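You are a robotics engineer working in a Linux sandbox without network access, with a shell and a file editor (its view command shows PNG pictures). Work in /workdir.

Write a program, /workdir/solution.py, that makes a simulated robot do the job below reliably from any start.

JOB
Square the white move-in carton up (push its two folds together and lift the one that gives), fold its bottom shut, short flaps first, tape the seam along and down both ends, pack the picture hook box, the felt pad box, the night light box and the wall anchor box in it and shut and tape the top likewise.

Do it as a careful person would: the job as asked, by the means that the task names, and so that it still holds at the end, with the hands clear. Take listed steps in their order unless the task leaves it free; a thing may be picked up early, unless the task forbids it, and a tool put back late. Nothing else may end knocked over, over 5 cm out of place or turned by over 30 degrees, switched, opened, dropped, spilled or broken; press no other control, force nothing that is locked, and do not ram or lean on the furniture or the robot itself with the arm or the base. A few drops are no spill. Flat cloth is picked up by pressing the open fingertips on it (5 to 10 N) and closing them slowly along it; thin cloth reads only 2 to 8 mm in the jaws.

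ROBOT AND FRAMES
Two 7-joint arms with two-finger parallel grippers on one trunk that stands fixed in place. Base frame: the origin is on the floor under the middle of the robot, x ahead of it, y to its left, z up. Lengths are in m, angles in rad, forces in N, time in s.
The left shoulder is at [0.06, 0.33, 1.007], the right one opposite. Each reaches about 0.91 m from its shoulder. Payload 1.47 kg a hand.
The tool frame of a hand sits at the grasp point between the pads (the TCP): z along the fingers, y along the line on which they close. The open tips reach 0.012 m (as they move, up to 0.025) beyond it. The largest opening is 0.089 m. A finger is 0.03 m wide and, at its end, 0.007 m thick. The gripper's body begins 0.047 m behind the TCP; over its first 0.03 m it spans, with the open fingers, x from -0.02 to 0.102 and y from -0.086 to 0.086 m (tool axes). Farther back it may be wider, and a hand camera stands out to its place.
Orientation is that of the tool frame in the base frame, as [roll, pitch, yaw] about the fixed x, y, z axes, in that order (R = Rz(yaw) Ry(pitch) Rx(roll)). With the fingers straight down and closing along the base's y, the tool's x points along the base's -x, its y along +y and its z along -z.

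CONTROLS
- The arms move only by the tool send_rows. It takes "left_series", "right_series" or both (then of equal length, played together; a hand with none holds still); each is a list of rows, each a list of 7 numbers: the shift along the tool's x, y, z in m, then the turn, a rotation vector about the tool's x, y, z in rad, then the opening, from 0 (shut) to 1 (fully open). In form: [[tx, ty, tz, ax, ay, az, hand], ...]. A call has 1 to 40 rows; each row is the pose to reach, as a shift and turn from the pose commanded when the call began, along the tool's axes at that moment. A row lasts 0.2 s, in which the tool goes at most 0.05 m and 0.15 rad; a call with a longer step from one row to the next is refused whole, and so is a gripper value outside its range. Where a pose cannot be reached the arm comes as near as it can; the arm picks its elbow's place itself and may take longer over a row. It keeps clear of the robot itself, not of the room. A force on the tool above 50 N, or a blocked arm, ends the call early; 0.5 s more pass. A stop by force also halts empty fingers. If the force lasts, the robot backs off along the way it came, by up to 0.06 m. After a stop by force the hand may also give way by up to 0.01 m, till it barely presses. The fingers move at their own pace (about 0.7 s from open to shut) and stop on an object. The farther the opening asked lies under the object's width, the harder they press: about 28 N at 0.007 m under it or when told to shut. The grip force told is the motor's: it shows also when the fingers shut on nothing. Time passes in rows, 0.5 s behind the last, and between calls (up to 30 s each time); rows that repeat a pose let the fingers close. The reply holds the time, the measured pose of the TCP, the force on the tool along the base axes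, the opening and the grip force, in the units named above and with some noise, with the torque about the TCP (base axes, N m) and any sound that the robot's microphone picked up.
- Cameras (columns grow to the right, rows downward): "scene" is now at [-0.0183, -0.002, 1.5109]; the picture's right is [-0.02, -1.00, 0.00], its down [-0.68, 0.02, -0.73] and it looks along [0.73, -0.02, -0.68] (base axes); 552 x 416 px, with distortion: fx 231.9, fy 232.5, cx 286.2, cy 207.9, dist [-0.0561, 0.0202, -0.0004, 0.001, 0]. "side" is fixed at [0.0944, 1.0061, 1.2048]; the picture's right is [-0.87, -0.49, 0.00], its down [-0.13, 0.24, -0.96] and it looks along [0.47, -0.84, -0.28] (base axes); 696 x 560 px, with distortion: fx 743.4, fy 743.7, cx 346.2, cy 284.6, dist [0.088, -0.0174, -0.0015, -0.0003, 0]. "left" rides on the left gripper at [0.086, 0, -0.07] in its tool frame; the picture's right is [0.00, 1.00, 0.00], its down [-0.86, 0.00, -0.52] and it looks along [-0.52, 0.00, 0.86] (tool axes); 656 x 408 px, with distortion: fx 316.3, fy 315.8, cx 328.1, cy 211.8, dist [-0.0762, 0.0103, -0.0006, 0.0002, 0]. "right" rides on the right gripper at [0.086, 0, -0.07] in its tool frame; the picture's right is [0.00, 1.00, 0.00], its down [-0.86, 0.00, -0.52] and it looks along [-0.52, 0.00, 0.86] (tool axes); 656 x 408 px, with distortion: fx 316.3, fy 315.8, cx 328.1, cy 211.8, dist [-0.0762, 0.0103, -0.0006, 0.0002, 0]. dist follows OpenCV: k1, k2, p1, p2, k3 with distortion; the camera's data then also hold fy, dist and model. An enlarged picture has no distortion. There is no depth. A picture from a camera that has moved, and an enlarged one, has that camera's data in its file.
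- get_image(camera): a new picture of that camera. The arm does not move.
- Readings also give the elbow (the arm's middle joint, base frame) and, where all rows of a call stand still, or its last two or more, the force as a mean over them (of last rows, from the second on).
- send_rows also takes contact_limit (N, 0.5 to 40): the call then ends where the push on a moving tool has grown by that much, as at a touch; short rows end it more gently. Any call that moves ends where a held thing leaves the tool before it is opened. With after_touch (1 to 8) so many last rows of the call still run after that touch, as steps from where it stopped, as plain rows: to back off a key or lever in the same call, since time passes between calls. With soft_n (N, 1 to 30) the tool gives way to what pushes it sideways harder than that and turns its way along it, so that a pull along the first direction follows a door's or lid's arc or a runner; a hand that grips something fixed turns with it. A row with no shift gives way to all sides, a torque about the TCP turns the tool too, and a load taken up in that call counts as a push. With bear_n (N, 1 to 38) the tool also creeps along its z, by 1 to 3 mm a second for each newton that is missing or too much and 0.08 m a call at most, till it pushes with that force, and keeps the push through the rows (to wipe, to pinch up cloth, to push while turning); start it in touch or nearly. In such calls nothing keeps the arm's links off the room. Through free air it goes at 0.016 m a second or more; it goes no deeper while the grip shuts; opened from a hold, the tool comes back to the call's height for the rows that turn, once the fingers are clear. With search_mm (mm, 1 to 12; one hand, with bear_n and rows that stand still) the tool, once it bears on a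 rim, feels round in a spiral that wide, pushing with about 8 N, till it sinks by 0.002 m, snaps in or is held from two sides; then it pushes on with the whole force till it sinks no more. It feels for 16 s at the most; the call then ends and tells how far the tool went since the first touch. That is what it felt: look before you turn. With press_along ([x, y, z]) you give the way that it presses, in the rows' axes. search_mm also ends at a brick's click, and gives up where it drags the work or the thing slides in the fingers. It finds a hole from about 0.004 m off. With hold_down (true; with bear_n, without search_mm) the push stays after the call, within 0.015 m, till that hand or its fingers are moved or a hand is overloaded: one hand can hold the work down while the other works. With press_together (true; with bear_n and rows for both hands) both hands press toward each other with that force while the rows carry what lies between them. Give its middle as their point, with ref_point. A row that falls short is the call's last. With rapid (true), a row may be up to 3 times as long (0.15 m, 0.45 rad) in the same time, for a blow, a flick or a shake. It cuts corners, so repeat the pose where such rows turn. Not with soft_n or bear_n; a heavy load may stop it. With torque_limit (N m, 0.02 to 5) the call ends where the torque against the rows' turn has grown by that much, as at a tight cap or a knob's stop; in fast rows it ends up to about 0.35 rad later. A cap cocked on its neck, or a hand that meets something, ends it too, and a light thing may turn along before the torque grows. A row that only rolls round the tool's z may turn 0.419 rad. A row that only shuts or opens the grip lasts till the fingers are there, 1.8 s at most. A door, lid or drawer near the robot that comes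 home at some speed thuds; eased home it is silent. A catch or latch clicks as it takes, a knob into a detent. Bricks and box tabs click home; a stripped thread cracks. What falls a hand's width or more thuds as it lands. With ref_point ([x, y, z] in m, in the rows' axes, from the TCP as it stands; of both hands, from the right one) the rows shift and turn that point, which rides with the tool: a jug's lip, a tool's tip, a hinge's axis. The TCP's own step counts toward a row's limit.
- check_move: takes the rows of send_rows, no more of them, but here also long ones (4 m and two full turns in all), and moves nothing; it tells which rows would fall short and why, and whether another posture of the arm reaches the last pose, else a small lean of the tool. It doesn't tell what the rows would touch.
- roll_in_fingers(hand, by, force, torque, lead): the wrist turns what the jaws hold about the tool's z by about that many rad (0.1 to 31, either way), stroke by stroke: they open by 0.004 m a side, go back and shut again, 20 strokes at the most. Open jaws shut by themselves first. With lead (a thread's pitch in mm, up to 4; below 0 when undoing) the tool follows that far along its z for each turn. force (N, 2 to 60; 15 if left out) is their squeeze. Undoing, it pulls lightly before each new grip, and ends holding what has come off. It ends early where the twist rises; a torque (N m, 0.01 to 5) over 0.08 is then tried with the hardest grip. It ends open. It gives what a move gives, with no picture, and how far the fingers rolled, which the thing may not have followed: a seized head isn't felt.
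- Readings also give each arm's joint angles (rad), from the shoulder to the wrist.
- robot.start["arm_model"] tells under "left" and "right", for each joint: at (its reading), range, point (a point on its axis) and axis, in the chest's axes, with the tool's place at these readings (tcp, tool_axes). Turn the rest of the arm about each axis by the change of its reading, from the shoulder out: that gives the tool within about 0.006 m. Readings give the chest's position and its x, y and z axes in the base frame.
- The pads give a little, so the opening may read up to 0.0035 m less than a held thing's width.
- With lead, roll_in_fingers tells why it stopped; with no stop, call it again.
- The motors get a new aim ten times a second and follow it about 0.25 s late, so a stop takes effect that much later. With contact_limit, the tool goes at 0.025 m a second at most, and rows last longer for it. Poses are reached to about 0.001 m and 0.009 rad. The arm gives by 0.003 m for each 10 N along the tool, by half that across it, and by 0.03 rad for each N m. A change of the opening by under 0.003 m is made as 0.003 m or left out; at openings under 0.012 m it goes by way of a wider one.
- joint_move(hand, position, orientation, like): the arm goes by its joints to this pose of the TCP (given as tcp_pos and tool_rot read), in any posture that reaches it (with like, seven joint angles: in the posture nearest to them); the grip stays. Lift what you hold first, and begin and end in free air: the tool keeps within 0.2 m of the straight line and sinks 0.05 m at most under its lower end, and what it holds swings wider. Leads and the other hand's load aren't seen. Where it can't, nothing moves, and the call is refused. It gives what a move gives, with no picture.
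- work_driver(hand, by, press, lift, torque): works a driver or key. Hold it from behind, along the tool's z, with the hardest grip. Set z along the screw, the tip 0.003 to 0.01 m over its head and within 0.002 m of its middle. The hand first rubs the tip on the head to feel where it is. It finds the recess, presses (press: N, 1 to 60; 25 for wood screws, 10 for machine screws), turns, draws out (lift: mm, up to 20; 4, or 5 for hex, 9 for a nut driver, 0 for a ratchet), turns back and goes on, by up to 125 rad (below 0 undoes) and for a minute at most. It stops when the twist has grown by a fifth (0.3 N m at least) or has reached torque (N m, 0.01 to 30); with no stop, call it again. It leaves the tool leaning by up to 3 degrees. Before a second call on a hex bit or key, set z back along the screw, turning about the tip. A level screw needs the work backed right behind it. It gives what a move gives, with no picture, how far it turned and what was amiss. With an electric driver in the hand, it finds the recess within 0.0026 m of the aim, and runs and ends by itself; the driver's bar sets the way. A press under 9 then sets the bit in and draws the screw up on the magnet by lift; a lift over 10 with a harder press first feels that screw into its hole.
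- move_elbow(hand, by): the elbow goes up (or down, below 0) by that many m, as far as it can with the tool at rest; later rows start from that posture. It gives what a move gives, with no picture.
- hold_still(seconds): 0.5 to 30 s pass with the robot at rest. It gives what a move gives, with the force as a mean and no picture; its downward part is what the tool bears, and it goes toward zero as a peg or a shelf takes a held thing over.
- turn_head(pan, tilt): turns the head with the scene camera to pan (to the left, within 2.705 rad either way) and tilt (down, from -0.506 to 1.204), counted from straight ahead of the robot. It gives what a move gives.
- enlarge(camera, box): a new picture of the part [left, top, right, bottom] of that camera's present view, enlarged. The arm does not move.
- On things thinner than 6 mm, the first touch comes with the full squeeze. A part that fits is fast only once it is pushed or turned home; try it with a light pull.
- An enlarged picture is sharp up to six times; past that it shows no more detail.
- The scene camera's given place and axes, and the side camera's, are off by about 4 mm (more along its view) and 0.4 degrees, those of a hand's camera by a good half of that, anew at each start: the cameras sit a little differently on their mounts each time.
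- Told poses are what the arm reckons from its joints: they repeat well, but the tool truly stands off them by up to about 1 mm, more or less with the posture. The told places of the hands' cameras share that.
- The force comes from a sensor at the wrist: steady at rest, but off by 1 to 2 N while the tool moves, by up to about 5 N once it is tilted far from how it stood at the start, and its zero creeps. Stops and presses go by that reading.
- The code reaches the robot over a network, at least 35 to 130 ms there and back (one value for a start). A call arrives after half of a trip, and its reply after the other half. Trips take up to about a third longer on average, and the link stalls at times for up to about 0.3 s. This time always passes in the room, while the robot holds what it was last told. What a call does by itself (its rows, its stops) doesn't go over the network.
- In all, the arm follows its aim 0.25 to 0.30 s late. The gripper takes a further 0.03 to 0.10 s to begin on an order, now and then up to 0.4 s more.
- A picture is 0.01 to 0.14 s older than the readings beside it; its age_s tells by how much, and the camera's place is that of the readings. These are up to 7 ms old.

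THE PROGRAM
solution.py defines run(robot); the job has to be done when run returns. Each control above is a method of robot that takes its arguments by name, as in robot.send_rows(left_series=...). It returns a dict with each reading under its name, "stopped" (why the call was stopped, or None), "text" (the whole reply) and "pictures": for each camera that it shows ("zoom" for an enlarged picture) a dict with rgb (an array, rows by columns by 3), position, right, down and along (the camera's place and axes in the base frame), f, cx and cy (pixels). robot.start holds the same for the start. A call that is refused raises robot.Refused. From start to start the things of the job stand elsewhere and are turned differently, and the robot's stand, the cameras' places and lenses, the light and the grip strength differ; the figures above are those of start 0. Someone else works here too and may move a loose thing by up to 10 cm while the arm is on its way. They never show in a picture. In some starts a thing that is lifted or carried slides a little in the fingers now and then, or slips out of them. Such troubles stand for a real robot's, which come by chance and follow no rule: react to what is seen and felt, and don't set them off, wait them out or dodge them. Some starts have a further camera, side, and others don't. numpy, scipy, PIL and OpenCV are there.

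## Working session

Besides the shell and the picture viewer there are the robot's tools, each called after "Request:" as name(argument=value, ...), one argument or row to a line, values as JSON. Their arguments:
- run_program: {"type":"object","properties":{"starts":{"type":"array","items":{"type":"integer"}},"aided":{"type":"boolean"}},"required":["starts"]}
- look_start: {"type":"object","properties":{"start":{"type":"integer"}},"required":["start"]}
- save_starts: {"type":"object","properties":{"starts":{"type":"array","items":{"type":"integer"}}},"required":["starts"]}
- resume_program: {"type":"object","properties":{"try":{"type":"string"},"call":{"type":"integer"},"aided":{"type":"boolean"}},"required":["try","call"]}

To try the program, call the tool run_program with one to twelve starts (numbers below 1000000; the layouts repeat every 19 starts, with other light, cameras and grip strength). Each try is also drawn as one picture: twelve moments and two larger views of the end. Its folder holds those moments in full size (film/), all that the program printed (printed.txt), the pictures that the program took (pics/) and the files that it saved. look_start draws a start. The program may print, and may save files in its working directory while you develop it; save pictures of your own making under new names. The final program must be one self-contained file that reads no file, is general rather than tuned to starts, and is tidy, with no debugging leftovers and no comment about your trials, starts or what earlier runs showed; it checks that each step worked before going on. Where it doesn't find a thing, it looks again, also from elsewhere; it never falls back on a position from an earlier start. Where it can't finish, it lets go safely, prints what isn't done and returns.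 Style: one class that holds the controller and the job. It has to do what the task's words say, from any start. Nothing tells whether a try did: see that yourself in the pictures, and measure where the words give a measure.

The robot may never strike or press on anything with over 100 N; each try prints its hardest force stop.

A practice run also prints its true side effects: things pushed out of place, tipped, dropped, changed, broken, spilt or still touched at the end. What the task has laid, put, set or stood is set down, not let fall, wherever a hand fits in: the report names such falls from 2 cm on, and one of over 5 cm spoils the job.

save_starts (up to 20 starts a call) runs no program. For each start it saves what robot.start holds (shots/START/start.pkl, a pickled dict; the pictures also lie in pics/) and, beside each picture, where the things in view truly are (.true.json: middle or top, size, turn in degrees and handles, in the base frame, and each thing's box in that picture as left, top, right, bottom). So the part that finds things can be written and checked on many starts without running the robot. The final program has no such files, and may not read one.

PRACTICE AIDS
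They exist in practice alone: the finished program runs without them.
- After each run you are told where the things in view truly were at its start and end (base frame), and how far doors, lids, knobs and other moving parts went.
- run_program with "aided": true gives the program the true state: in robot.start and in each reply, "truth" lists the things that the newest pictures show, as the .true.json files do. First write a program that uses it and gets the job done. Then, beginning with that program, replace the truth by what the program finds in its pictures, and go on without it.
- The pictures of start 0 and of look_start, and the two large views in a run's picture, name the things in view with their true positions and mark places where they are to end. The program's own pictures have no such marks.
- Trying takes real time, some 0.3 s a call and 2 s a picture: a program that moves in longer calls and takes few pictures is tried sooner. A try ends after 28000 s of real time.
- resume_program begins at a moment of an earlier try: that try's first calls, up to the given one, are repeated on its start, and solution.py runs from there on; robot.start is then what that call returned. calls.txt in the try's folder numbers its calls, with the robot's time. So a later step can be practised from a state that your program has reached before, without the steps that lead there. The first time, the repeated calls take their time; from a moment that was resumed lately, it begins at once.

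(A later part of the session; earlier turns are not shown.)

```bash
cd /workdir; sed -n '420,720p' src/d_job.py; cat src/e_run.py src/z_dev.py; cat e.py | head -40
```

```text
        if middle == ON_FLAPS:
            self.go("right", self.folding_long("right", place, middle, 0, -0.008, 0.03))
            self.go("right", self.folding_long("right", place, middle, 0, -0.008), speed=0.008)
        self.fold_long_flap("left", 0.0)
        self.hold_down("left", 18.0)
        if middle == UPRIGHT:
            self.top_folded = True
            self.nudge("right", 0.1 * UP, 0.02)
            self.go("right", self.beside_long("right", place, middle, 0.12))
        self.fold_long_flap("right", 0.05)
        self.go("left", self.folding_long("left", place, middle, 50, 0.06, 0.04), speed=EASY)
        self.travel({"left": self.holding_seam(place, top + 0.075)}, top + 0.1)
        self.tare("left")
        self.go("left", self.holding_seam(place, top + 0.003), speed=0.008)
        self.hold_down("left", 12.0)
        self.go("right", self.folding_long("right", place, middle, 60, 0.05, 0.05, 0.05), self.beside_long("right", place, middle, 0.13))
        self.hold_down("left", 16.0)

    # Packing

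    def spread_long_flaps(self):
        """Bend the long flaps outward so that a hand fits in; each holds the carton down for the other."""
        def pinch(depth, gap, angle=0.0):
            return self.pinching("left", self.carton, UPRIGHT, depth, gap, angle)

        def push(angle, radius=0.052, off=0.0):
            outward = heading(self.carton.yaw - 90)
            hinge = point(self.carton, 0.0, -WIDTH / 2, UPRIGHT + HEIGHT / 2)
            return self.on_flap(hinge, outward, -angle, radius, off, leaning(outward, 5 + angle / 8, outward), side=-1)

        self.hover(lambda place: {"left": within_reach("left", pinch(-0.03, 0.04)),
                                  "right": shifted(push(0, 0.12), heading(place.yaw - 90) * 0.1)},
                   0.98, lambda: self.find_carton(UPRIGHT, ALL_UP, SHORT_UP))
        self.go("left", pinch(-0.02, 0.04), pinch(0.035, 0.04), speed=EASY)
        if self.grip("left", 0.0) < 0.002:
            raise Trouble("the left long flap is not in the jaws")
        self.go("right", push(0, 0.11, 0.012), push(0, 0.055, 0.012), speed=0.02)
        self.tare("right")
        self.go("right", *(push(angle) for angle in np.linspace(0, 112, 13)), speed=0.008)
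        self.go("left", *(pinch(0.035, 0.0, angle) for angle in range(10, 61, 10)), speed=EASY, turn=0.07)
        self.dwell("right", 5)
        self.go("left", *(pinch(0.035, 0.0, angle) for angle in (45, 30, 18)), speed=EASY, turn=0.07)
        self.go("right", *(push(angle) for angle in range(100, 39, -15)), push(30, 0.06, 0.01), push(20, 0.11), speed=EASY)
        self.grip("left", 0.03)
        self.go("left", pinch(-0.03, 0.03, 18), speed=0.02)
        self.park(*HANDS, height=0.98)

    @staticmethod
    def box_hold(box, turn=0, pitch=BOX_PITCH):
        """The hand on a box, seen from the middle of its underside; turned by 90, it takes the ends."""
        span = box.length if turn % 180 else box.width
        return touching(UP * max(0.003, box.height - 0.026), UP, leaning(-heading(turn), pitch, heading(turn)), span)

    def packing(self, place, box, height, lean=None):
        """The left hand with a box so high above its place in the carton, as it rests on its near edge."""
        index = BOXES.index(box)
        along, least = STACKS[index % 2]
        lean = max(least, lean or 0)
        axes = frame(UP * cos(lean) - heading(place.yaw) * sin(lean), heading(place.yaw - 90))
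        edge = point(place, along, -0.02, FLOOR + sum(under.height for under in BOXES[index % 2:index:2]) + height)
        return joined(Pose(edge + axes[:, 1] * box.width / 2, axes), self.box_hold(box))._replace(gap=None)

    def choose_hold(self, box, place):
        """The hand, turn and pitch to take a box with: those for packing if there is reach and room."""
        def spare(choice):
            pose = joined(lying_pose(place, BOARD), self.box_hold(box, *choice[1:]))
            return min(spare_reach(choice[0], pose), spare_room(self.carton, pose))

        for hands, turns, pitch in ((["left"], (0, 180), BOX_PITCH), (HANDS, (0, 180), 35),
                                    (HANDS, (0, 90, 180, 270), 35), (HANDS, (0, 90, 180, 270), 50)):
            best = max(((hand, turn, pitch) for hand in hands for turn in turns), key=spare)
            if spare(best) > 0.008:
                return best
        raise Trouble(f"the {box.name} lies out of reach")

    def take_box(self, box):
        """Find a box, look again from above, grip it and lift it; returns the hand and its hold."""
        for _ in range(4):
            guess = place = self.find_box(box)
            hand, turn, pitch = self.choose_hold(box, place)
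            hold = self.box_hold(box, turn, pitch)
            wide = hold._replace(gap=min(OPEN, hold.gap + 0.024))

            def above(height):
                pose = joined(lying_pose(place, BOARD), wide)
                return within_reach(hand, shifted(pose, height * unit(UP - pose.axes[:, 2])))

            self.travel({hand: above(0.12)}, 0.98)
            place, seen = self.fit_box(self.picture("get_image", camera=hand), box, guess, 0.018)
            if seen > 0.75:
                self.go(hand, above(0.04))
                self.tare(hand)
                if not self.touch(hand, above(0.0).at - self.aim[hand].at, 4.0):
                    if abs(self.grip(hand, hold.gap - 0.005) - hold.gap) < 0.004:
                        self.held[hand] = box
                        self.correct_sight(point(guess, z=BOARD + box.height), point(place, z=BOARD + box.height))
                        self.go(hand, *(above(height)._replace(gap=None) for height in (0.04, 0.12)), speed=0.02)
                        return hand, turn, pitch
                self.grip(hand, wide.gap)
                self.go(hand, above(0.12))
            self.park(hand, height=0.98)
        raise Trouble(f"the {box.name} is not to be had")

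    def set_down(self, hand, pose):
        """Lower the box that a hand holds until it rests, at about this pose, and open the jaws a little."""
        self.tare(hand)
        blocked = self.send(self.rows({hand: [shifted(pose, 0.012 * UP)]}, 0.005, 0.05), contact_limit=5.0)
        if blocked or not self.touch(hand, -0.035 * UP):
            raise Trouble(f"the {self.held[hand].name} does not come to rest where it should")
        self.held[hand] = None
        self.grip(hand, min(OPEN, self.pose(hand).gap + 0.0095))

    def put_aside(self, hand):
        """Put the box that a hand holds on a free spot from where the left hand can pack it."""
        def poses(place):
            return [(hand, joined(lying_pose(place, TABLE), self.box_grip)),
                    ("left", joined(lying_pose(place, TABLE), self.box_hold(self.held[hand])))]

        zones = patch(-0.07, 0.07, -0.07, 0.07)
        spot = self.best_spot(Place(0.55, 0.15, -20), range(-80, 41, 20), zones, zones, poses)
        goal = poses(spot)[0][1]._replace(gap=None)
        self.travel({hand: shifted(goal, 0.06 * UP)}, 0.98)
        self.set_down(hand, goal)
        self.nudge(hand, 0.08 * UP)
        self.park(hand, height=0.98)

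    def pack(self, box):
        for _ in range(3):
            self.find_carton(UPRIGHT, SHORT_UP)
            self.map_table()
            hand, turn, pitch = self.take_box(box)
            self.box_grip = self.box_hold(box, turn, pitch)
            if pitch == BOX_PITCH:
                break
            self.put_aside(hand)
        else:
            raise Trouble(f"the {box.name} stays out of reach")
        self.go("left", within_reach("left", shifted(self.aim["left"], (0.99 - self.aim["left"].at[2]) * UP)))
        place = self.hover(lambda place: {"left": self.packing(place, box, 0.2, 15)}, 0.99,
                           lambda: self.find_carton(UPRIGHT, SHORT_UP))
        self.go("left", self.packing(place, box, 0.175, 12))
        self.set_down("left", self.packing(place, box, 0.0))
        self.nudge("left", 0.04 * UP)
        self.go("left", self.packing(place, box, 0.2, 15), speed=0.025)
        picture = self.picture("get_image", camera="left")
        self.park("left", height=0.99)
        if not self.lies_inside(picture, box):
            raise Trouble(f"the {box.name} does not lie in the carton")

    def lies_inside(self, picture, box):
        """Whether a picture from above shows the colour of this box within the carton's walls."""
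        inside = lattice(np.arange(-0.1, 0.1, 0.003), np.arange(-0.065, 0.065, 0.003), FLOOR + 0.05)
        shown = colours(sample(picture["rgb"], project(picture, placed(self.carton, inside))))[box.label]
        self.note('inside', box.name, shown.sum() * 0.003 ** 2 / (box.length * box.width))
        return shown.sum() * 0.003 ** 2 > 0.15 * box.length * box.width

    # Taping

    def gripping_gun(self, gun, height, gap, tilt=0.0):
        turn = Rotation.from_euler("x", tilt, degrees=True).as_matrix()
        tilted = Pose(GUN_RIM - turn @ GUN_RIM + height * UP, turn)
        return joined(joined(lying_pose(gun), tilted), self.gun_hold)._replace(gap=gap)

    def taping(self, place, along, z, lean):
        """The hand that has the gun's roller here, with the handle leaning toward the near end."""
        axes = frame(heading(place.yaw - 90), heading(place.yaw) * sin(lean) - UP * cos(lean))
        return joined(Pose(point(place, along, 0.0, z) - axes @ ROLLER, axes), self.gun_hold)

    def take_gun(self):
        for _ in range(3):
            above = joined(lying_pose(self.gun, 0.13), on_gun(20))._replace(gap=0.06)
            self.travel({"right": above}, 1.03)
            gun, seen = fit_edges(self.picture("get_image", camera="right"), GUN_EDGES, self.gun, 0.02, 6)
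            if seen > 0.5:
                self.gun_hold = self.first_hold = upright_hold(gun)
                self.go("right", self.gripping_gun(gun, 0.035, 0.06))
                self.tare("right")
                if not self.touch("right", -0.035 * UP, 4.0) and abs(self.grip("right", 0.0) - 0.023) < 0.005:
                    if not self.gun_home:
                        self.correct_sight(point(self.gun, z=TABLE + 0.055), point(gun, z=TABLE + 0.055))
                    self.gun, self.gun_home, self.held["right"] = gun, self.gun_home or gun, GUN
                    self.first_roll = self.find_roll()
                    return
                self.grip("right", 0.06)
                self.go("right", within_reach("right", above))
            self.park("right")
            self.gun = self.find_gun()
        raise Trouble("the tape gun is not to be had")

    def gun_way(self, place):
        """From lying at a place to hanging by the carton. Lifted level, the gun would sag in the jaws."""
        nearer = Place(min(place.x, 0.67), max(place.y, -0.55), -35.0)
        poses = [self.gripping_gun(between(place, nearer, share), height, 0.0, tilt) for share, height, tilt in (
            (0.0, 0.0, 0), (0.1, 0.001, 0), (0.7, 0.001, 0), (0.8, 0.001, 15), (0.9, 0.001, 30), (1.0, 0.001, 45), (1.0, 0.1, 65))]
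        return poses + [self.taping(self.carton._replace(x=nearer.x - 0.09, y=nearer.y + 0.08), 0.0, self.middle + 0.11, 0)]

    def put_gun_back(self):
        *low, raised, hanging = self.gun_way(self.gun_home)
        self.go("right", hanging, raised, shifted(low[-1], 0.02 * UP), speed=0.03, turn=0.09)
        self.held["right"] = None
        self.go("right", *low[::-1], speed=EASY, turn=0.07)
        self.grip("right", 0.06)
        self.go("right", within_reach("right", shifted(self.aim["right"], 0.12 * UP)))
        self.gun = self.gun_home

    def lay_tape(self):
        """Roll the tape up the far wall, along the seam and down the near wall, and cut it."""
        place, way = self.carton, heading(self.carton.yaw)
        top, end = self.middle + HEIGHT / 2 + CARD / 2, (LENGTH + CARD) / 2 + ROLLER_RADIUS

        def roll(*steps):
            self.go("right", *(self.taping(place, *step) for step in steps), speed=0.006, turn=0.05)

        def bear(direction, give):
            """Press the roller on; returns where it is aimed for that, along the seam and in height."""
            if not self.press("right", direction, 4.0, 0.035, give):
                raise Trouble("the gun's roller does not meet the carton")
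            for _ in range(3):      # A push across the handle pries the jaws, so the force may level off.
                if self.force("right") @ direction < 5.5:
                    self.nudge("right", direction * 2.5 * give, SLOW)
            gun = joined(self.aim["right"], inverse(self.gun_hold))
            aimed = gun.at + gun.axes @ ROLLER
            return local(place, aimed)[0], aimed[2]

        def listen(stretch):
            if "rip" not in self.sounds:
                raise Trouble(f"no tape comes off on the {stretch}")
            self.sounds = self.sounds.replace("rip", "")

        self.go("right", *self.gun_way(self.gun), speed=0.03, turn=0.09)
        self.check_hold()
        self.go("right", self.taping(place, end + 0.014, top + 0.04, 0), speed=0.03)
        self.go("right", self.taping(place, end + 0.014, top - TAPE_END, 0), speed=0.02)
        self.hold_down("left", 16.0)
        self.check_hold()
        roll((end + 0.01, top - TAPE_END, 0))
        self.tare("right")
        self.sounds = ""
        far, _ = bear(-way, 0.0012)
        roll((far, top, 0))
        listen("far wall")
        clear = top + ROLLER_RADIUS + 0.003
        roll((far + 0.004, top + 0.007, 0), (far, clear, 0), (far - 0.012, clear, 0))
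        for along in (0.08, 0.03):
            _, height = bear(-UP, 0.0005)
            roll((along, height, 0))
        listen("seam")
        self.go("left", shifted(self.aim["left"], 0.03 * UP)._replace(gap=0.07), speed=EASY)
        self.go("left", self.holding_strip(place, top + 0.03))
        self.tare("left")
        self.go("left", self.holding_strip(place, top), speed=0.008)
        self.hold_down("left", 16.0)
        self.check_hold()
        roll((0.025, height, 0), (-0.02, height, 15), (-0.075, height - 0.002, NEAR_LEAN))
        _, height = bear(-UP, 0.001)
        near = -end - 0.006
        roll((near + 0.02, height, NEAR_LEAN))
        listen("seam")
        roll((near + 0.008, top + 0.009, NEAR_LEAN), (near, top + 0.004, NEAR_LEAN), (near, top - 0.006, NEAR_LEAN))
        near, _ = bear(way, 0.0008)
        roll((near, top - TAPE_END, NEAR_LEAN))
        listen("near wall")
        self.sounds = ""
        for lean in (50, 46, 43, 40, 37):
            if "snap" not in self.sounds:
                roll((near, top - TAPE_END + 0.008, lean))
        roll((near - 0.025, top - TAPE_END, 50))
        if "snap" not in self.sounds:
            raise Trouble("the tape is not cut")
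        self.move({"right": [self.taping(place, near - 0.025, top + 0.04, 40)],
                   "left": [within_reach("left", self.holding_strip(place, top + 0.1))]}, 0.02)
        self.park("left")

    def check_tape(self):
        """Look whether tape lies along the whole seam and down the near wall."""
        place, top = self.find_carton(self.middle, SHUT), self.middle + HEIGHT / 2 + CARD
        spots = [point(place, along, 0.0, top) for along in np.linspace(-0.1, 0.1, 11)]
        spots += [point(place, -LENGTH / 2 - CARD, 0.0, top - drop) for drop in (0.015, 0.025, 0.035)]
        picture = self.look_at(point(place, z=self.middle), 0.2)
        if colours(sample(picture["rgb"], project(picture, spots)))["orange"].mean() < 0.9:
            raise Trouble("the tape does not lie all along the seam")

    def seal(self):
        self.fold_long_flaps()
        self.take_gun()
        self.find_carton(self.middle, SHUT)
        self.lay_tape()
        self.put_gun_back()
        self.park("right")
        self.check_tape()

    # The whole job

    def withdraw(self):
        """Put down what the hands hold, let go of the carton and park."""
        def rise(hand):
            if self.held[hand]:
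                self.nudge(hand, max(0.0, self.middle + 0.25 - self.aim[hand].at[2]) * UP, 0.02)

        def put_down(hand):
            if self.held[hand] == GUN:
                self.put_gun_back()
            elif self.held[hand]:
                self.put_aside(hand)

        def let_go(hand):
            if not self.held[hand] and not self.parked(hand):
                self.grip(hand, min(OPEN, self.pose(hand).gap + 0.015))
                self.go(hand, within_reach(hand, shifted(self.aim[hand], 0.06 * UP)), speed=EASY)

        def leave(hand):
            if not self.held[hand]:
                self.park(hand)

        for action in (rise, put_down, let_go, leave) * 2:
            for hand in HANDS[::-1]:
                with contextlib.suppress(Trouble, self.robot.Refused):
                    action(hand)

    def attempt(self, step):
        """Do a step; if it fails, let go and begin it anew from what is then seen."""
        for tries_left in (3, 2, 1, 0):
            try:
                return step()
            except (Trouble, self.robot.Refused) as trouble:
                print(f"Trouble: {trouble}")
                self.withdraw()
                if not tries_left or any(self.held.values()):
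                    raise

    def stages(self):
        return [("squaring the carton up", [self.survey, self.square_up]),
                ("folding the bottom's short flaps", [self.stand_up, self.swing_round, self.fold_short_flaps, self.crease_short_flaps]),
                ("shutting and taping the bottom", [self.seal]),
                ("turning the carton upright", [self.turn_upright, self.spread_long_flaps]),
                *((f"packing the {box.name}", [partial(self.pack, box)]) for box in BOXES),
                ("shutting and taping the top", [self.seal])]

    def do_job(self):
        stages = self.stages()
        for index, (_, steps) in enumerate(stages):
            try:
                for step in steps:
                    self.attempt(step)
            except (Trouble, self.robot.Refused):
                print("Not done: " + "; ".join(name for name, _ in stages[index:]) + ".")
                return
        print("The carton is packed and taped.")


def run(robot):
    CartonJob(robot).do_job()


import pickle, json, time, traceback, os
from PIL import Image
np.set_printoptions(precision=4, suppress=True, linewidth=220)
LOG = open('log.txt', 'w')
def log(*a): LOG.write(' '.join(map(str, a)) + '\n'); LOG.flush()
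def P(p): return '(%.4f,%.4f,%.1f)' % tuple(p) if p is not None else None
_fit = fit_edges
FITS = []
def fit_edges(picture, edges, guess, shift, turn):
    t = time.time(); r = _fit(picture, edges, guess, shift, turn)
    im = np.ascontiguousarray(picture['rgb']).copy()
    for a, b in edges:
        for k in np.linspace(0, 1, max(2, int(np.linalg.norm(b - a) / 0.008))):
            u = project(picture, placed(r[0], a + (b - a) * k)); cv2.circle(im, (int(u[0] * 16), int(u[1] * 16)), 14, (255, 0, 255), -1, cv2.LINE_AA, 4)
    FITS.append(1); Image.fromarray(im).save('fit_%03d.png' % len(FITS))
    log('  fit', len(FITS), P(guess), '->', P(r[0]), 'seen %.2f' % r[1], '%.1fs' % (time.time() - t))
    return r
class Dev(CartonJob):
    def __init__(s, robot):
        s.lastf = {h: 0 for h in HANDS}; s.n = 0; s.T = {}; s.said = {}
        super().__init__(robot); s.truth(robot.start)
    def truth(s, r):
        s.cur = {t['name'].replace('white move-in carton', 'C').strip(): t for t in r.get('truth') or []}
        s.T.update(s.cur)
    def state(s):
        o = []
        for n, t in sorted(s.cur.items()):
            if 'now' in t:
                if n.endswith(('back wall', 'right wall')): continue
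                k = ''.join(w[0] if w != 'back' else 'k' for w in n.split()[1:]); v = '%d' % round(t['now'])
            elif 'gun' in n and s.held['right']:
                p = s.pose('right'); A = np.diag([1, -1, -1]) @ s.first_hold.axes @ p.axes.T; c = A @ (np.array(t['centre']) - p.at); h = A @ (np.array(t['centre']) - t['handles'][0])
                k = 'inhand'; v = '%d,%d,%d/%d' % (*np.round(c * 500) * 2, round(math.degrees(math.atan2(h[2], h[0]))))
            elif 'centre' in t: k = n.split()[-2 if 'box' in n else -1][:4]; v = '%s/%d/%d' % (','.join('%.3f' % x for x in t['centre']), t.get('yaw', 0), t.get('tilt', 0))
            else: continue
            if s.said.get(k, '0') != v: o.append(k + '=' + v); s.said[k] = v
        return ' '.join(o)
    def call(s, control, **a):
        r = super().call(control, **a); s.n += 1; s.truth(r)
        if 'left_tcp_pos' in r and control not in ('enlarge', 'get_image'):
            hs = [h for h in HANDS if h + '_series' in a or a.get('hand') == h or np.linalg.norm(s.force(h) - s.lastf[h]) > 2.5]
            for h in hs: s.lastf[h] = s.force(h)
            extra = [l[:150] for l in r['text'].split('\n') if not l.startswith(('clock', 'left_', 'right_', 'chest', 'head', 'left joints', 'right joints', 'stops so far'))]
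            extra = ['TOUCH' if 'as much as was asked' in e else e for e in extra]
            if control == 'joint_move': extra.append('JOINTMOVE')
            log(s.n, *['%s%s F%s%s' % (h[0].upper(), ','.join('%.3f' % x for x in r[h + '_tcp_pos']), ','.join('%.1f' % x for x in s.force(h)), ' w%.4f' % r[h + '_width'] if r[h + '_finger_force'] > 3 and r[h + '_width'] > 0.001 else '') for h in hs], *extra, '|', s.state())
        else:
            st = s.state()
            if st: log(s.n, control, '|', st)
        return r
    def withdraw(s):
        log('  where', *[l.split(', in ')[-1] + ':' + l.split('line ')[1].split(',')[0] for l in traceback.format_exc().split('\n') if 'File' in l]); s.save('trouble%d' % s.n); super().withdraw()
    def correct_sight(s, seen, true):
        super().correct_sight(seen, true); log('  sight', true - seen, s.sight_error)
    def find_shape(s, shapes):
        name = super().find_shape(shapes); t = s.cur.get('C'); lw = s.T.get('C left wall', {}).get('now', 90); err = ''
        if t and t.get('tilt', 0) > 80 and 'centre' in t:
            yaw = wrap(t['yaw'], 180); up = t['centre'][2] < 0.83; off = heading(t['yaw'] + (-lw if up else lw)) * 0.075
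            c = np.array(t['centre']) + off; a, b = local(Place(c[0], c[1], yaw), point(s.carton)); err = 'ERR %.0f,%.0f,%.1f' % (a * 1000, b * 1000, wrap(s.carton.yaw - yaw, 180))
        log('  found', name, P(s.carton), 'lw=%d' % lw, err); return name
    def stays_put(s):
        r = super().stays_put()
        if not r: log('  note MOVED?')
        return r
    def note(s, *a): log('  note', *a)
    def best_spot(s, wish, yaws, zones, foot, poses, swept=None):
        r = super().best_spot(wish, yaws, zones, foot, poses, swept)
        log('  spot', P(wish), '->', P(r), 'room %.3f foot %.3f reach' % (s.room(placed(r, zones)[None])[0], placed(r, foot)[:, 0].min() - s.table_edge), np.round([spare_reach(h, p) for h, p in poses(r)], 3))
        im = np.repeat(np.clip(128 + s.clearance * 1500, 0, 255).astype(np.uint8)[..., None], 3, 2); im[s.clearance < 0] = (200, 0, 0)
        for q in ((placed(r, zones)[:, :2] - MAP_CORNER) / MAP_CELL).astype(int): im[q[0], q[1]] = (0, 0, 255)
        im[int((s.table_edge - MAP_CORNER[0]) / MAP_CELL)] = (0, 255, 0)
        Image.fromarray(im[::-1, ::-1]).save('spot_%03d.png' % s.n)
        return r
    def save(s, name):
        d = {k: v for k, v in s.__dict__.items() if k != 'robot'}
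        pickle.dump(json.loads('{}') or freeze(d), open('state_%s.pkl' % name, 'wb')); log('=== %s call %d t=%.0f carton %s' % (name, s.n, s.reply['clock'], P(s.carton)), *[h[0].upper() + ','.join('%.1f' % q for q in s.reply[h + '_joint angles']) for h in HANDS])
    def load(s, path):
        s.__dict__.update(thaw(pickle.load(open(path, 'rb')))); s.reply = dict(s.reply, **{k: v for k, v in s.robot.start.items() if k.startswith(('left_', 'right_'))}); s.said = {}
    def snap(s, at, radius=0.25): s.look_at(np.array(at, float), radius)
def freeze(o):
    if o is GUN: return {'__gun': 1}
    if isinstance(o, (Pose, Place, Box, Shape)): return {'__nt': type(o).__name__, 'v': [freeze(x) for x in o]}
    if isinstance(o, dict): return {k: freeze(v) for k, v in o.items()}
    if isinstance(o, (list, tuple)): return type(o)(freeze(x) for x in o)
    return o
def thaw(o):
    if isinstance(o, dict) and '__gun' in o: return GUN
    if isinstance(o, dict): return globals()[o['__nt']](*[thaw(x) for x in o['v']]) if '__nt' in o else {k: thaw(v) for k, v in o.items()}
    if isinstance(o, (list, tuple)): return type(o)(thaw(x) for x in o)
    return o
def print(*a): log('!!', *a)
def run(robot):
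    j = Dev(robot)
    if STATE: j.load(STATE)
    todo = [s for _, steps in j.stages() for s in steps]
    steps = []
    for s in STEPS:
        m = re.fullmatch(r'(\d*):(\d*)(!?)', s)
        steps += [(i, todo[i], m.group(3)) for i in range(int(m.group(1) or 0), int(m.group(2) or len(todo)))] if m else [(None, s, '!')]
    try:
        for k, (i, step, once) in enumerate(steps):
            if i is None:
                j.save('x%d' % k); exec(step if '(' in step else 'j.%s()' % step, dict(globals(), j=j))
            else:
                j.save('s%02d' % i); step() if once else j.attempt(step)
        j.save('end')
    except Exception:
        log(*[l.strip()[-70:] for l in traceback.format_exc().split('\n')[1:] if 'File' in l][2:], traceback.format_exc().split('\n')[-2]); j.save('fail')
        if j.carton: j.snap(point(j.carton, z=0.85), 0.35)
def chk(j,hand,poses):
    st=j.aim[hand]
    rows=[[*map(float,st.axes.T@(p.at-st.at)),*map(float,turn_between(st.axes,p.axes)),0.0] for p in poses]
    r=j.robot.check_move(**{hand+'_series':rows})
    return ' '.join(l for l in r['text'].split('\n') if not l.startswith(('clock','left_','right_','chest','head')))
def exp(j):
    j.gun_hold=Pose(GUN_GRIP,leaning(-AHEAD,0,AHEAD),0.0); j.park('left'); j.travel({'right':j.gripping_gun(j.gun,0.13,0.06)},1.03); out=[]; t0=time.time()
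    for x in np.arange(.50,.69,.03):
     for y in np.arange(-.30,-.09,.05):
      for yaw in range(-30,11,8):
       for middle in (ON_FLAPS,UPRIGHT):
        place=j.carton=Place(x,y,yaw); j.middle=middle; top=middle+HEIGHT/2; L=NEAR_LEAN
        ps=[j.taping(place,a,z,l) for a,z,l in ((.138,top+.04,0),(.138,top-.066,0),(.12,top+.015,0),(.025,top+.0125,0),(-.02,top+.0125,15),(-.075,top+.0125,L),(-.11,top+.0125,L),(-.131,top,L),(-.122,top-.03,L),(-.122,top-.066,L),(-.122,top-.058,40),(-.15,top-.066,50),(-.15,top+.04,40))]
        if min(spare_reach('right',p) for p in ps)<-.015 or spare_reach('left',j.holding_strip(place,top))<-.01: continue
        way=j.gun_way(j.gun)[-3:]
        t=chk(j,'right',way+ps+way[::-1]); m=re.findall(r'row (\d+): ([^;]*);(?: short by ([\d.]+) m and ([\d.]+))?',t)
        out.append((x,y,yaw,middle,m)); pickle.dump(out,open('grid.pkl','wb'))
    log(len(out),time.time()-t0,t[:500])
```

Request:
run_program(
  starts=[4,11,15,18],
  aided=true,
)

```text
start 4: the program ran to its end; ended at 539 s after 229 calls; force stops 0; side effects: none; picture: runs/071_start4/film.png
truly, at the start (base frame, m): white move-in carton middle [0.628, -0.256, 0.742], turned -120.0 degrees; picture hook box middle [0.729, 0.182, 0.766], turned 109.0 degrees; white move-in carton inside top [0.59, -0.234, 0.818], turned -120.0 degrees; felt pad box middle [0.691, 0.292, 0.763], turned 109.0 degrees; night light box middle [0.635, 0.149, 0.768], turned 109.0 degrees; wall anchor box middle [0.596, 0.258, 0.765], turned 109.0 degrees; white move-in carton back bottom flap middle [0.476, -0.342, 0.751], turned to 0.0 degrees (shut 90.0, open 0.0); white move-in carton front bottom flap middle [0.552, -0.212, 0.742], turned to 0.0 degrees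 (shut 90.0, open 0.0); white move-in carton left bottom flap middle [0.573, -0.183, 0.748], turned to 0.0 degrees (shut 90.0, open 0.0); white move-in carton right bottom flap middle [0.462, -0.374, 0.744], turned to -0.0 degrees (shut 90.0, open 0.0); white move-in carton back wall middle [0.553, -0.386, 0.751], turned to 178.0 degrees (shut 90.0, open 0.0); white move-in carton left wall middle [0.646, -0.226, 0.748], turned to 2.0 degrees (shut 90.0, open 0.0); white move-in carton back top flap middle [0.63, -0.431, 0.751], turned to 0.0 degrees (shut 90.0, open 0.0)
truly, at the end (base frame, m): white move-in carton middle [0.562, -0.165, 0.742], turned -116.0 degrees; picture hook box middle [0.729, 0.182, 0.766], turned 109.0 degrees; white move-in carton inside top [0.522, -0.146, 0.818], turned -116.0 degrees; felt pad box middle [0.691, 0.292, 0.763], turned 109.0 degrees; night light box middle [0.635, 0.149, 0.768], turned 109.0 degrees; wall anchor box middle [0.596, 0.258, 0.765], turned 109.0 degrees; red tape gun middle [0.617, -0.576, 0.769], turned -14.0 degrees
truly, parts that move: white move-in carton back bottom flap turns from 90 (shut) to 0 (open) degrees: 0 at the start, 0 to 0.5 on the way, 0.2 at the end; white move-in carton front bottom flap turns from 90 (shut) to 0 (open) degrees: 0 at the start, 0 to 0 on the way, 0 at the end; white move-in carton left bottom flap turns from 90 (shut) to 0 (open) degrees: 0 at the start, 0 to 0.1 on the way, 0.1 at the end; white move-in carton right bottom flap turns from 90 (shut) to 0 (open) degrees: -0 at the start, -0.1 to -0 on the way, 0 at the end; white move-in carton back wall turns from 90 (shut) to 0 (open) degrees: 178 at the start, 178 to 178 on the way, 178 at the end; white move-in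 carton left wall turns from 90 (shut) to 0 (open) degrees: 2 at the start, 2 to 2.1 on the way, 2 at the end; white move-in carton back top flap turns from 90 (shut) to 0 (open) degrees: 0 at the start, 0 to 0.4 on the way, 0.2 at the end; white move-in carton front top flap turns from 90 (shut) to 0 (open) degrees: 0 at the start, 0 to 0.1 on the way, 0 at the end

start 11: the program ran to its end; ended at 718 s after 342 calls; force stops 0; side effects: none; picture: runs/071_start11/film.png
truly, at the start (base frame, m): white move-in carton middle [0.59, -0.28, 0.742], turned -90.0 degrees; picture hook box middle [0.538, 0.032, 0.766], turned -79.0 degrees; white move-in carton inside top [0.545, -0.28, 0.818], turned -90.0 degrees; felt pad box middle [0.559, -0.082, 0.763], turned -79.0 degrees; night light box middle [0.636, 0.05, 0.768], turned -79.0 degrees; wall anchor box middle [0.657, -0.064, 0.765], turned -79.0 degrees; white move-in carton front bottom flap middle [0.501, -0.28, 0.742], turned to 0.0 degrees (shut 90.0, open 0.0); white move-in carton left bottom flap middle [0.505, -0.245, 0.748], turned to 0.0 degrees (shut 90.0, open 0.0); white move-in carton back bottom flap middle [0.501, -0.43, 0.751], turned to 0.0 degrees (shut 90.0, open 0.0); white move-in carton left wall middle [0.59, -0.245, 0.748], turned to 2.0 degrees (shut 90.0, open 0.0); white move-in carton right bottom flap middle [0.505, -0.465, 0.744], turned to -0.0 degrees (shut 90.0, open 0.0); spares board middle [0.598, -0.016, 0.744], turned -79.0 degrees; white move-in carton back wall middle [0.59, -0.43, 0.751], turned to 178.0 degrees (shut 90.0, open 0.0); white move-in carton left top flap middle [0.675, -0.245, 0.748], turned to 0.0 degrees (shut 90.0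, open 0.0); white move-in carton front top flap middle [0.679, -0.28, 0.742], turned to 0.0 degrees (shut 90.0, open 0.0); white move-in carton back top flap middle [0.679, -0.43, 0.751], turned to 0.0 degrees (shut 90.0, open 0.0)
truly, at the end (base frame, m): white move-in carton middle [0.522, -0.351, 0.866], turned -12.0 degrees; picture hook box middle [0.538, 0.032, 0.766], turned -79.0 degrees; white move-in carton inside top [0.538, -0.276, 0.911], turned -12.0 degrees; felt pad box middle [0.559, -0.082, 0.763], turned -79.0 degrees; night light box middle [0.636, 0.05, 0.768], turned -79.0 degrees; wall anchor box middle [0.657, -0.064, 0.765], turned -79.0 degrees; white move-in carton front bottom flap middle [0.53, -0.313, 0.917], turned to 90.3 degrees (shut 90.0, open 0.0); white move-in carton left bottom flap middle [0.468, -0.263, 0.911], turned to 93.1 degrees (shut 90.0, open 0.0); white move-in carton front top flap middle [0.522, -0.35, 0.778], turned to 1.2 degrees (shut 90.0, open 0.0); white move-in carton left wall middle [0.431, -0.253, 0.866], turned to 87.4 degrees (shut 90.0, open 0.0)
truly, parts that move: white move-in carton front bottom flap turns from 90 (shut) to 0 (open) degrees: 0 at the start, -0.2 to 90.4 on the way, 90.3 at the end; white move-in carton left bottom flap turns from 90 (shut) to 0 (open) degrees: 0 at the start, 0 to 153.7 on the way, 93.1 at the end; white move-in carton back bottom flap turns from 90 (shut) to 0 (open) degrees: 0 at the start, -1.5 to 90.4 on the way, 90.4 at the end; white move-in carton left wall turns from 90 (shut) to 0 (open) degrees: 2 at the start, 2 to 135 on the way, 87.4 at the end; white move-in carton right bottom flap turns from 90 (shut) to 0 (open) degrees: -0 at the start,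 -0 to 152 on the way, 92 at the end; white move-in carton back wall turns from 90 (shut) to 0 (open) degrees: 178 at the start, 45 to 178 on the way, 92.6 at the end; white move-in carton left top flap turns from 90 (shut) to 0 (open) degrees: 0 at the start, 0 to 0 on the way, -0 at the end; white move-in carton front top flap turns from 90 (shut) to 0 (open) degrees: 0 at the start, 0 to 5.4 on the way, 1.2 at the end

start 15: the program ran to its end; ended at 955 s after 474 calls; force stops 0; side effects: none; picture: runs/071_start15/film.png
truly, at the start (base frame, m): white move-in carton middle [0.709, -0.347, 0.742], turned 90.0 degrees; picture hook box middle [0.682, 0.032, 0.766], turned 79.0 degrees; white move-in carton inside top [0.754, -0.347, 0.818], turned 90.0 degrees; felt pad box middle [0.704, 0.145, 0.763], turned 79.0 degrees; night light box middle [0.584, 0.05, 0.768], turned 79.0 degrees; wall anchor box middle [0.606, 0.164, 0.765], turned 79.0 degrees; spares board middle [0.644, 0.098, 0.744], turned 79.0 degrees; white move-in carton back top flap middle [0.62, -0.197, 0.751], turned to 0.0 degrees (shut 90.0, open 0.0); white move-in carton right top flap middle [0.624, -0.162, 0.744], turned to -0.0 degrees (shut 90.0, open 0.0); white move-in carton front top flap middle [0.62, -0.347, 0.742], turned to 0.0 degrees (shut 90.0, open 0.0); white move-in carton left top flap middle [0.624, -0.382, 0.748], turned to 0.0 degrees (shut 90.0, open 0.0); white move-in carton back wall middle [0.709, -0.197, 0.751], turned to 178.0 degrees (shut 90.0, open 0.0)
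truly, at the end (base frame, m): white move-in carton middle [0.626, -0.085, 0.792], turned -13.0 degrees; picture hook box middle [0.659, -0.193, 0.764], turned 78.0 degrees; white move-in carton inside top [0.609, -0.16, 0.748], turned -13.0 degrees; felt pad box middle [0.588, -0.177, 0.76], turned 78.0 degrees; night light box middle [0.662, -0.193, 0.8], turned 77.0 degrees; wall anchor box middle [0.592, -0.177, 0.79], turned 78.0 degrees
truly, parts that move: white move-in carton back top flap turns from 90 (shut) to 0 (open) degrees: 0 at the start, -107.9 to 90.3 on the way, 90.3 at the end; white move-in carton right top flap turns from 90 (shut) to 0 (open) degrees: -0 at the start, -0 to 104.9 on the way, 90 at the end; white move-in carton front top flap turns from 90 (shut) to 0 (open) degrees: 0 at the start, -59 to 90.9 on the way, 90.3 at the end; white move-in carton left top flap turns from 90 (shut) to 0 (open) degrees: 0 at the start, 0 to 112.8 on the way, 90 at the end; white move-in carton back wall turns from 90 (shut) to 0 (open) degrees: 178 at the start, 45 to 178 on the way, 92.4 at the end; white move-in carton left wall turns from 90 (shut) to 0 (open) degrees: 2 at the start, 2 to 135 on the way, 87.6 at the end; white move-in carton right wall turns from 90 (shut) to 0 (open) degrees: 2 at the start, 2 to 135 on the way, 87.6 at the end; white move-in carton back bottom flap turns from 90 (shut) to 0 (open) degrees: 0 at the start, -0.2 to 90.4 on the way, 90 at the end

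start 18: the program ran to its end; ended at 820 s after 398 calls; force stops 0; side effects: mk gun is still touched; picture: runs/071_start18/film.png
truly, at the start (base frame, m): white move-in carton middle [0.669, -0.174, 0.742], turned -83.0 degrees; picture hook box middle [0.608, 0.135, 0.766], turned -51.0 degrees; white move-in carton inside top [0.624, -0.18, 0.818], turned -83.0 degrees; felt pad box middle [0.681, 0.045, 0.763], turned -51.0 degrees; night light box middle [0.686, 0.198, 0.768], turned -51.0 degrees; wall anchor box middle [0.759, 0.108, 0.765], turned -51.0 degrees; white move-in carton back bottom flap middle [0.599, -0.334, 0.751], turned to 0.0 degrees (shut 90.0, open 0.0); white move-in carton right bottom flap middle [0.608, -0.369, 0.744], turned to -0.0 degrees (shut 90.0, open 0.0); white move-in carton back wall middle [0.688, -0.323, 0.751], turned to 178.0 degrees (shut 90.0, open 0.0); white move-in carton front bottom flap middle [0.58, -0.186, 0.742], turned to 0.0 degrees (shut 90.0, open 0.0); white move-in carton right wall middle [0.692, -0.358, 0.744], turned to 2.0 degrees (shut 90.0, open 0.0); white move-in carton left bottom flap middle [0.58, -0.15, 0.748], turned to 0.0 degrees (shut 90.0, open 0.0); white move-in carton left wall middle [0.664, -0.14, 0.748], turned to 2.0 degrees (shut 90.0, open 0.0); white move-in carton back top flap middle [0.776, -0.312, 0.751], turned to 0.0 degrees (shut 90.0, open 0.0); white move-in carton right top flap middle [0.776, -0.347, 0.744], turned to -0.0 degrees (shut 90.0, open 0.0); white move-in carton front top flap middle [0.757, -0.163, 0.742], turned to 0.0 degrees (shut 90.0, open 0.0)
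truly, at the end (base frame, m): white move-in carton middle [0.59, -0.237, 0.792], turned 168.0 degrees; picture hook box middle [0.649, -0.194, 0.764], turned -102.0 degrees; white move-in carton inside top [0.606, -0.162, 0.748], turned 168.0 degrees; felt pad box middle [0.584, -0.178, 0.759], turned -103.0 degrees; night light box middle [0.653, -0.193, 0.8], turned -103.0 degrees; wall anchor box middle [0.585, -0.178, 0.79], turned -102.0 degrees; red tape gun middle [0.741, -0.495, 1.026], turned 2.0 degrees; white move-in carton front top flap middle [0.596, -0.21, 0.87], turned to 46.0 degrees (shut 90.0, open 0.0); white move-in carton left top flap middle [0.676, -0.178, 0.84], turned to 88.4 degrees (shut 90.0, open 0.0); white move-in carton left wall middle [0.713, -0.185, 0.792], turned to 87.9 degrees (shut 90.0, open 0.0); white move-in carton back top flap middle [0.611, -0.115, 0.866], turned to 52.8 degrees (shut 90.0, open 0.0); white move-in carton front bottom flap middle [0.598, -0.2, 0.742], turned to 90.0 degrees (shut 90.0, open 0.0); white move-in carton left bottom flap middle [0.676, -0.178, 0.745], turned to 89.7 degrees (shut 90.0, open 0.0); white move-in carton right top flap middle [0.532, -0.144, 0.84], turned to 88.6 degrees (shut 90.0, open 0.0)
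truly, parts that move: white move-in carton back bottom flap turns from 90 (shut) to 0 (open) degrees: 0 at the start, -1.5 to 90.3 on the way, 90 at the end; white move-in carton right bottom flap turns from 90 (shut) to 0 (open) degrees: -0 at the start, -0 to 148.7 on the way, 89.7 at the end; white move-in carton back wall turns from 90 (shut) to 0 (open) degrees: 178 at the start, 45 to 178 on the way, 92.1 at the end; white move-in carton front bottom flap turns from 90 (shut) to 0 (open) degrees: 0 at the start, 0 to 90.3 on the way, 90 at the end; white move-in carton right wall turns from 90 (shut) to 0 (open) degrees: 2 at the start, 2 to 135 on the way, 87.9 at the end; white move-in carton left bottom flap turns from 90 (shut) to 0 (open) degrees: 0 at the start, 0 to 157 on the way, 89.7 at the end; white move-in carton left wall turns from 90 (shut) to 0 (open) degrees: 2 at the start, 2 to 135 on the way, 87.9 at the end; white move-in carton back top flap turns from 90 (shut) to 0 (open) degrees: 0 at the start, -59.3 to 90.6 on the way, 52.8 at the end
```

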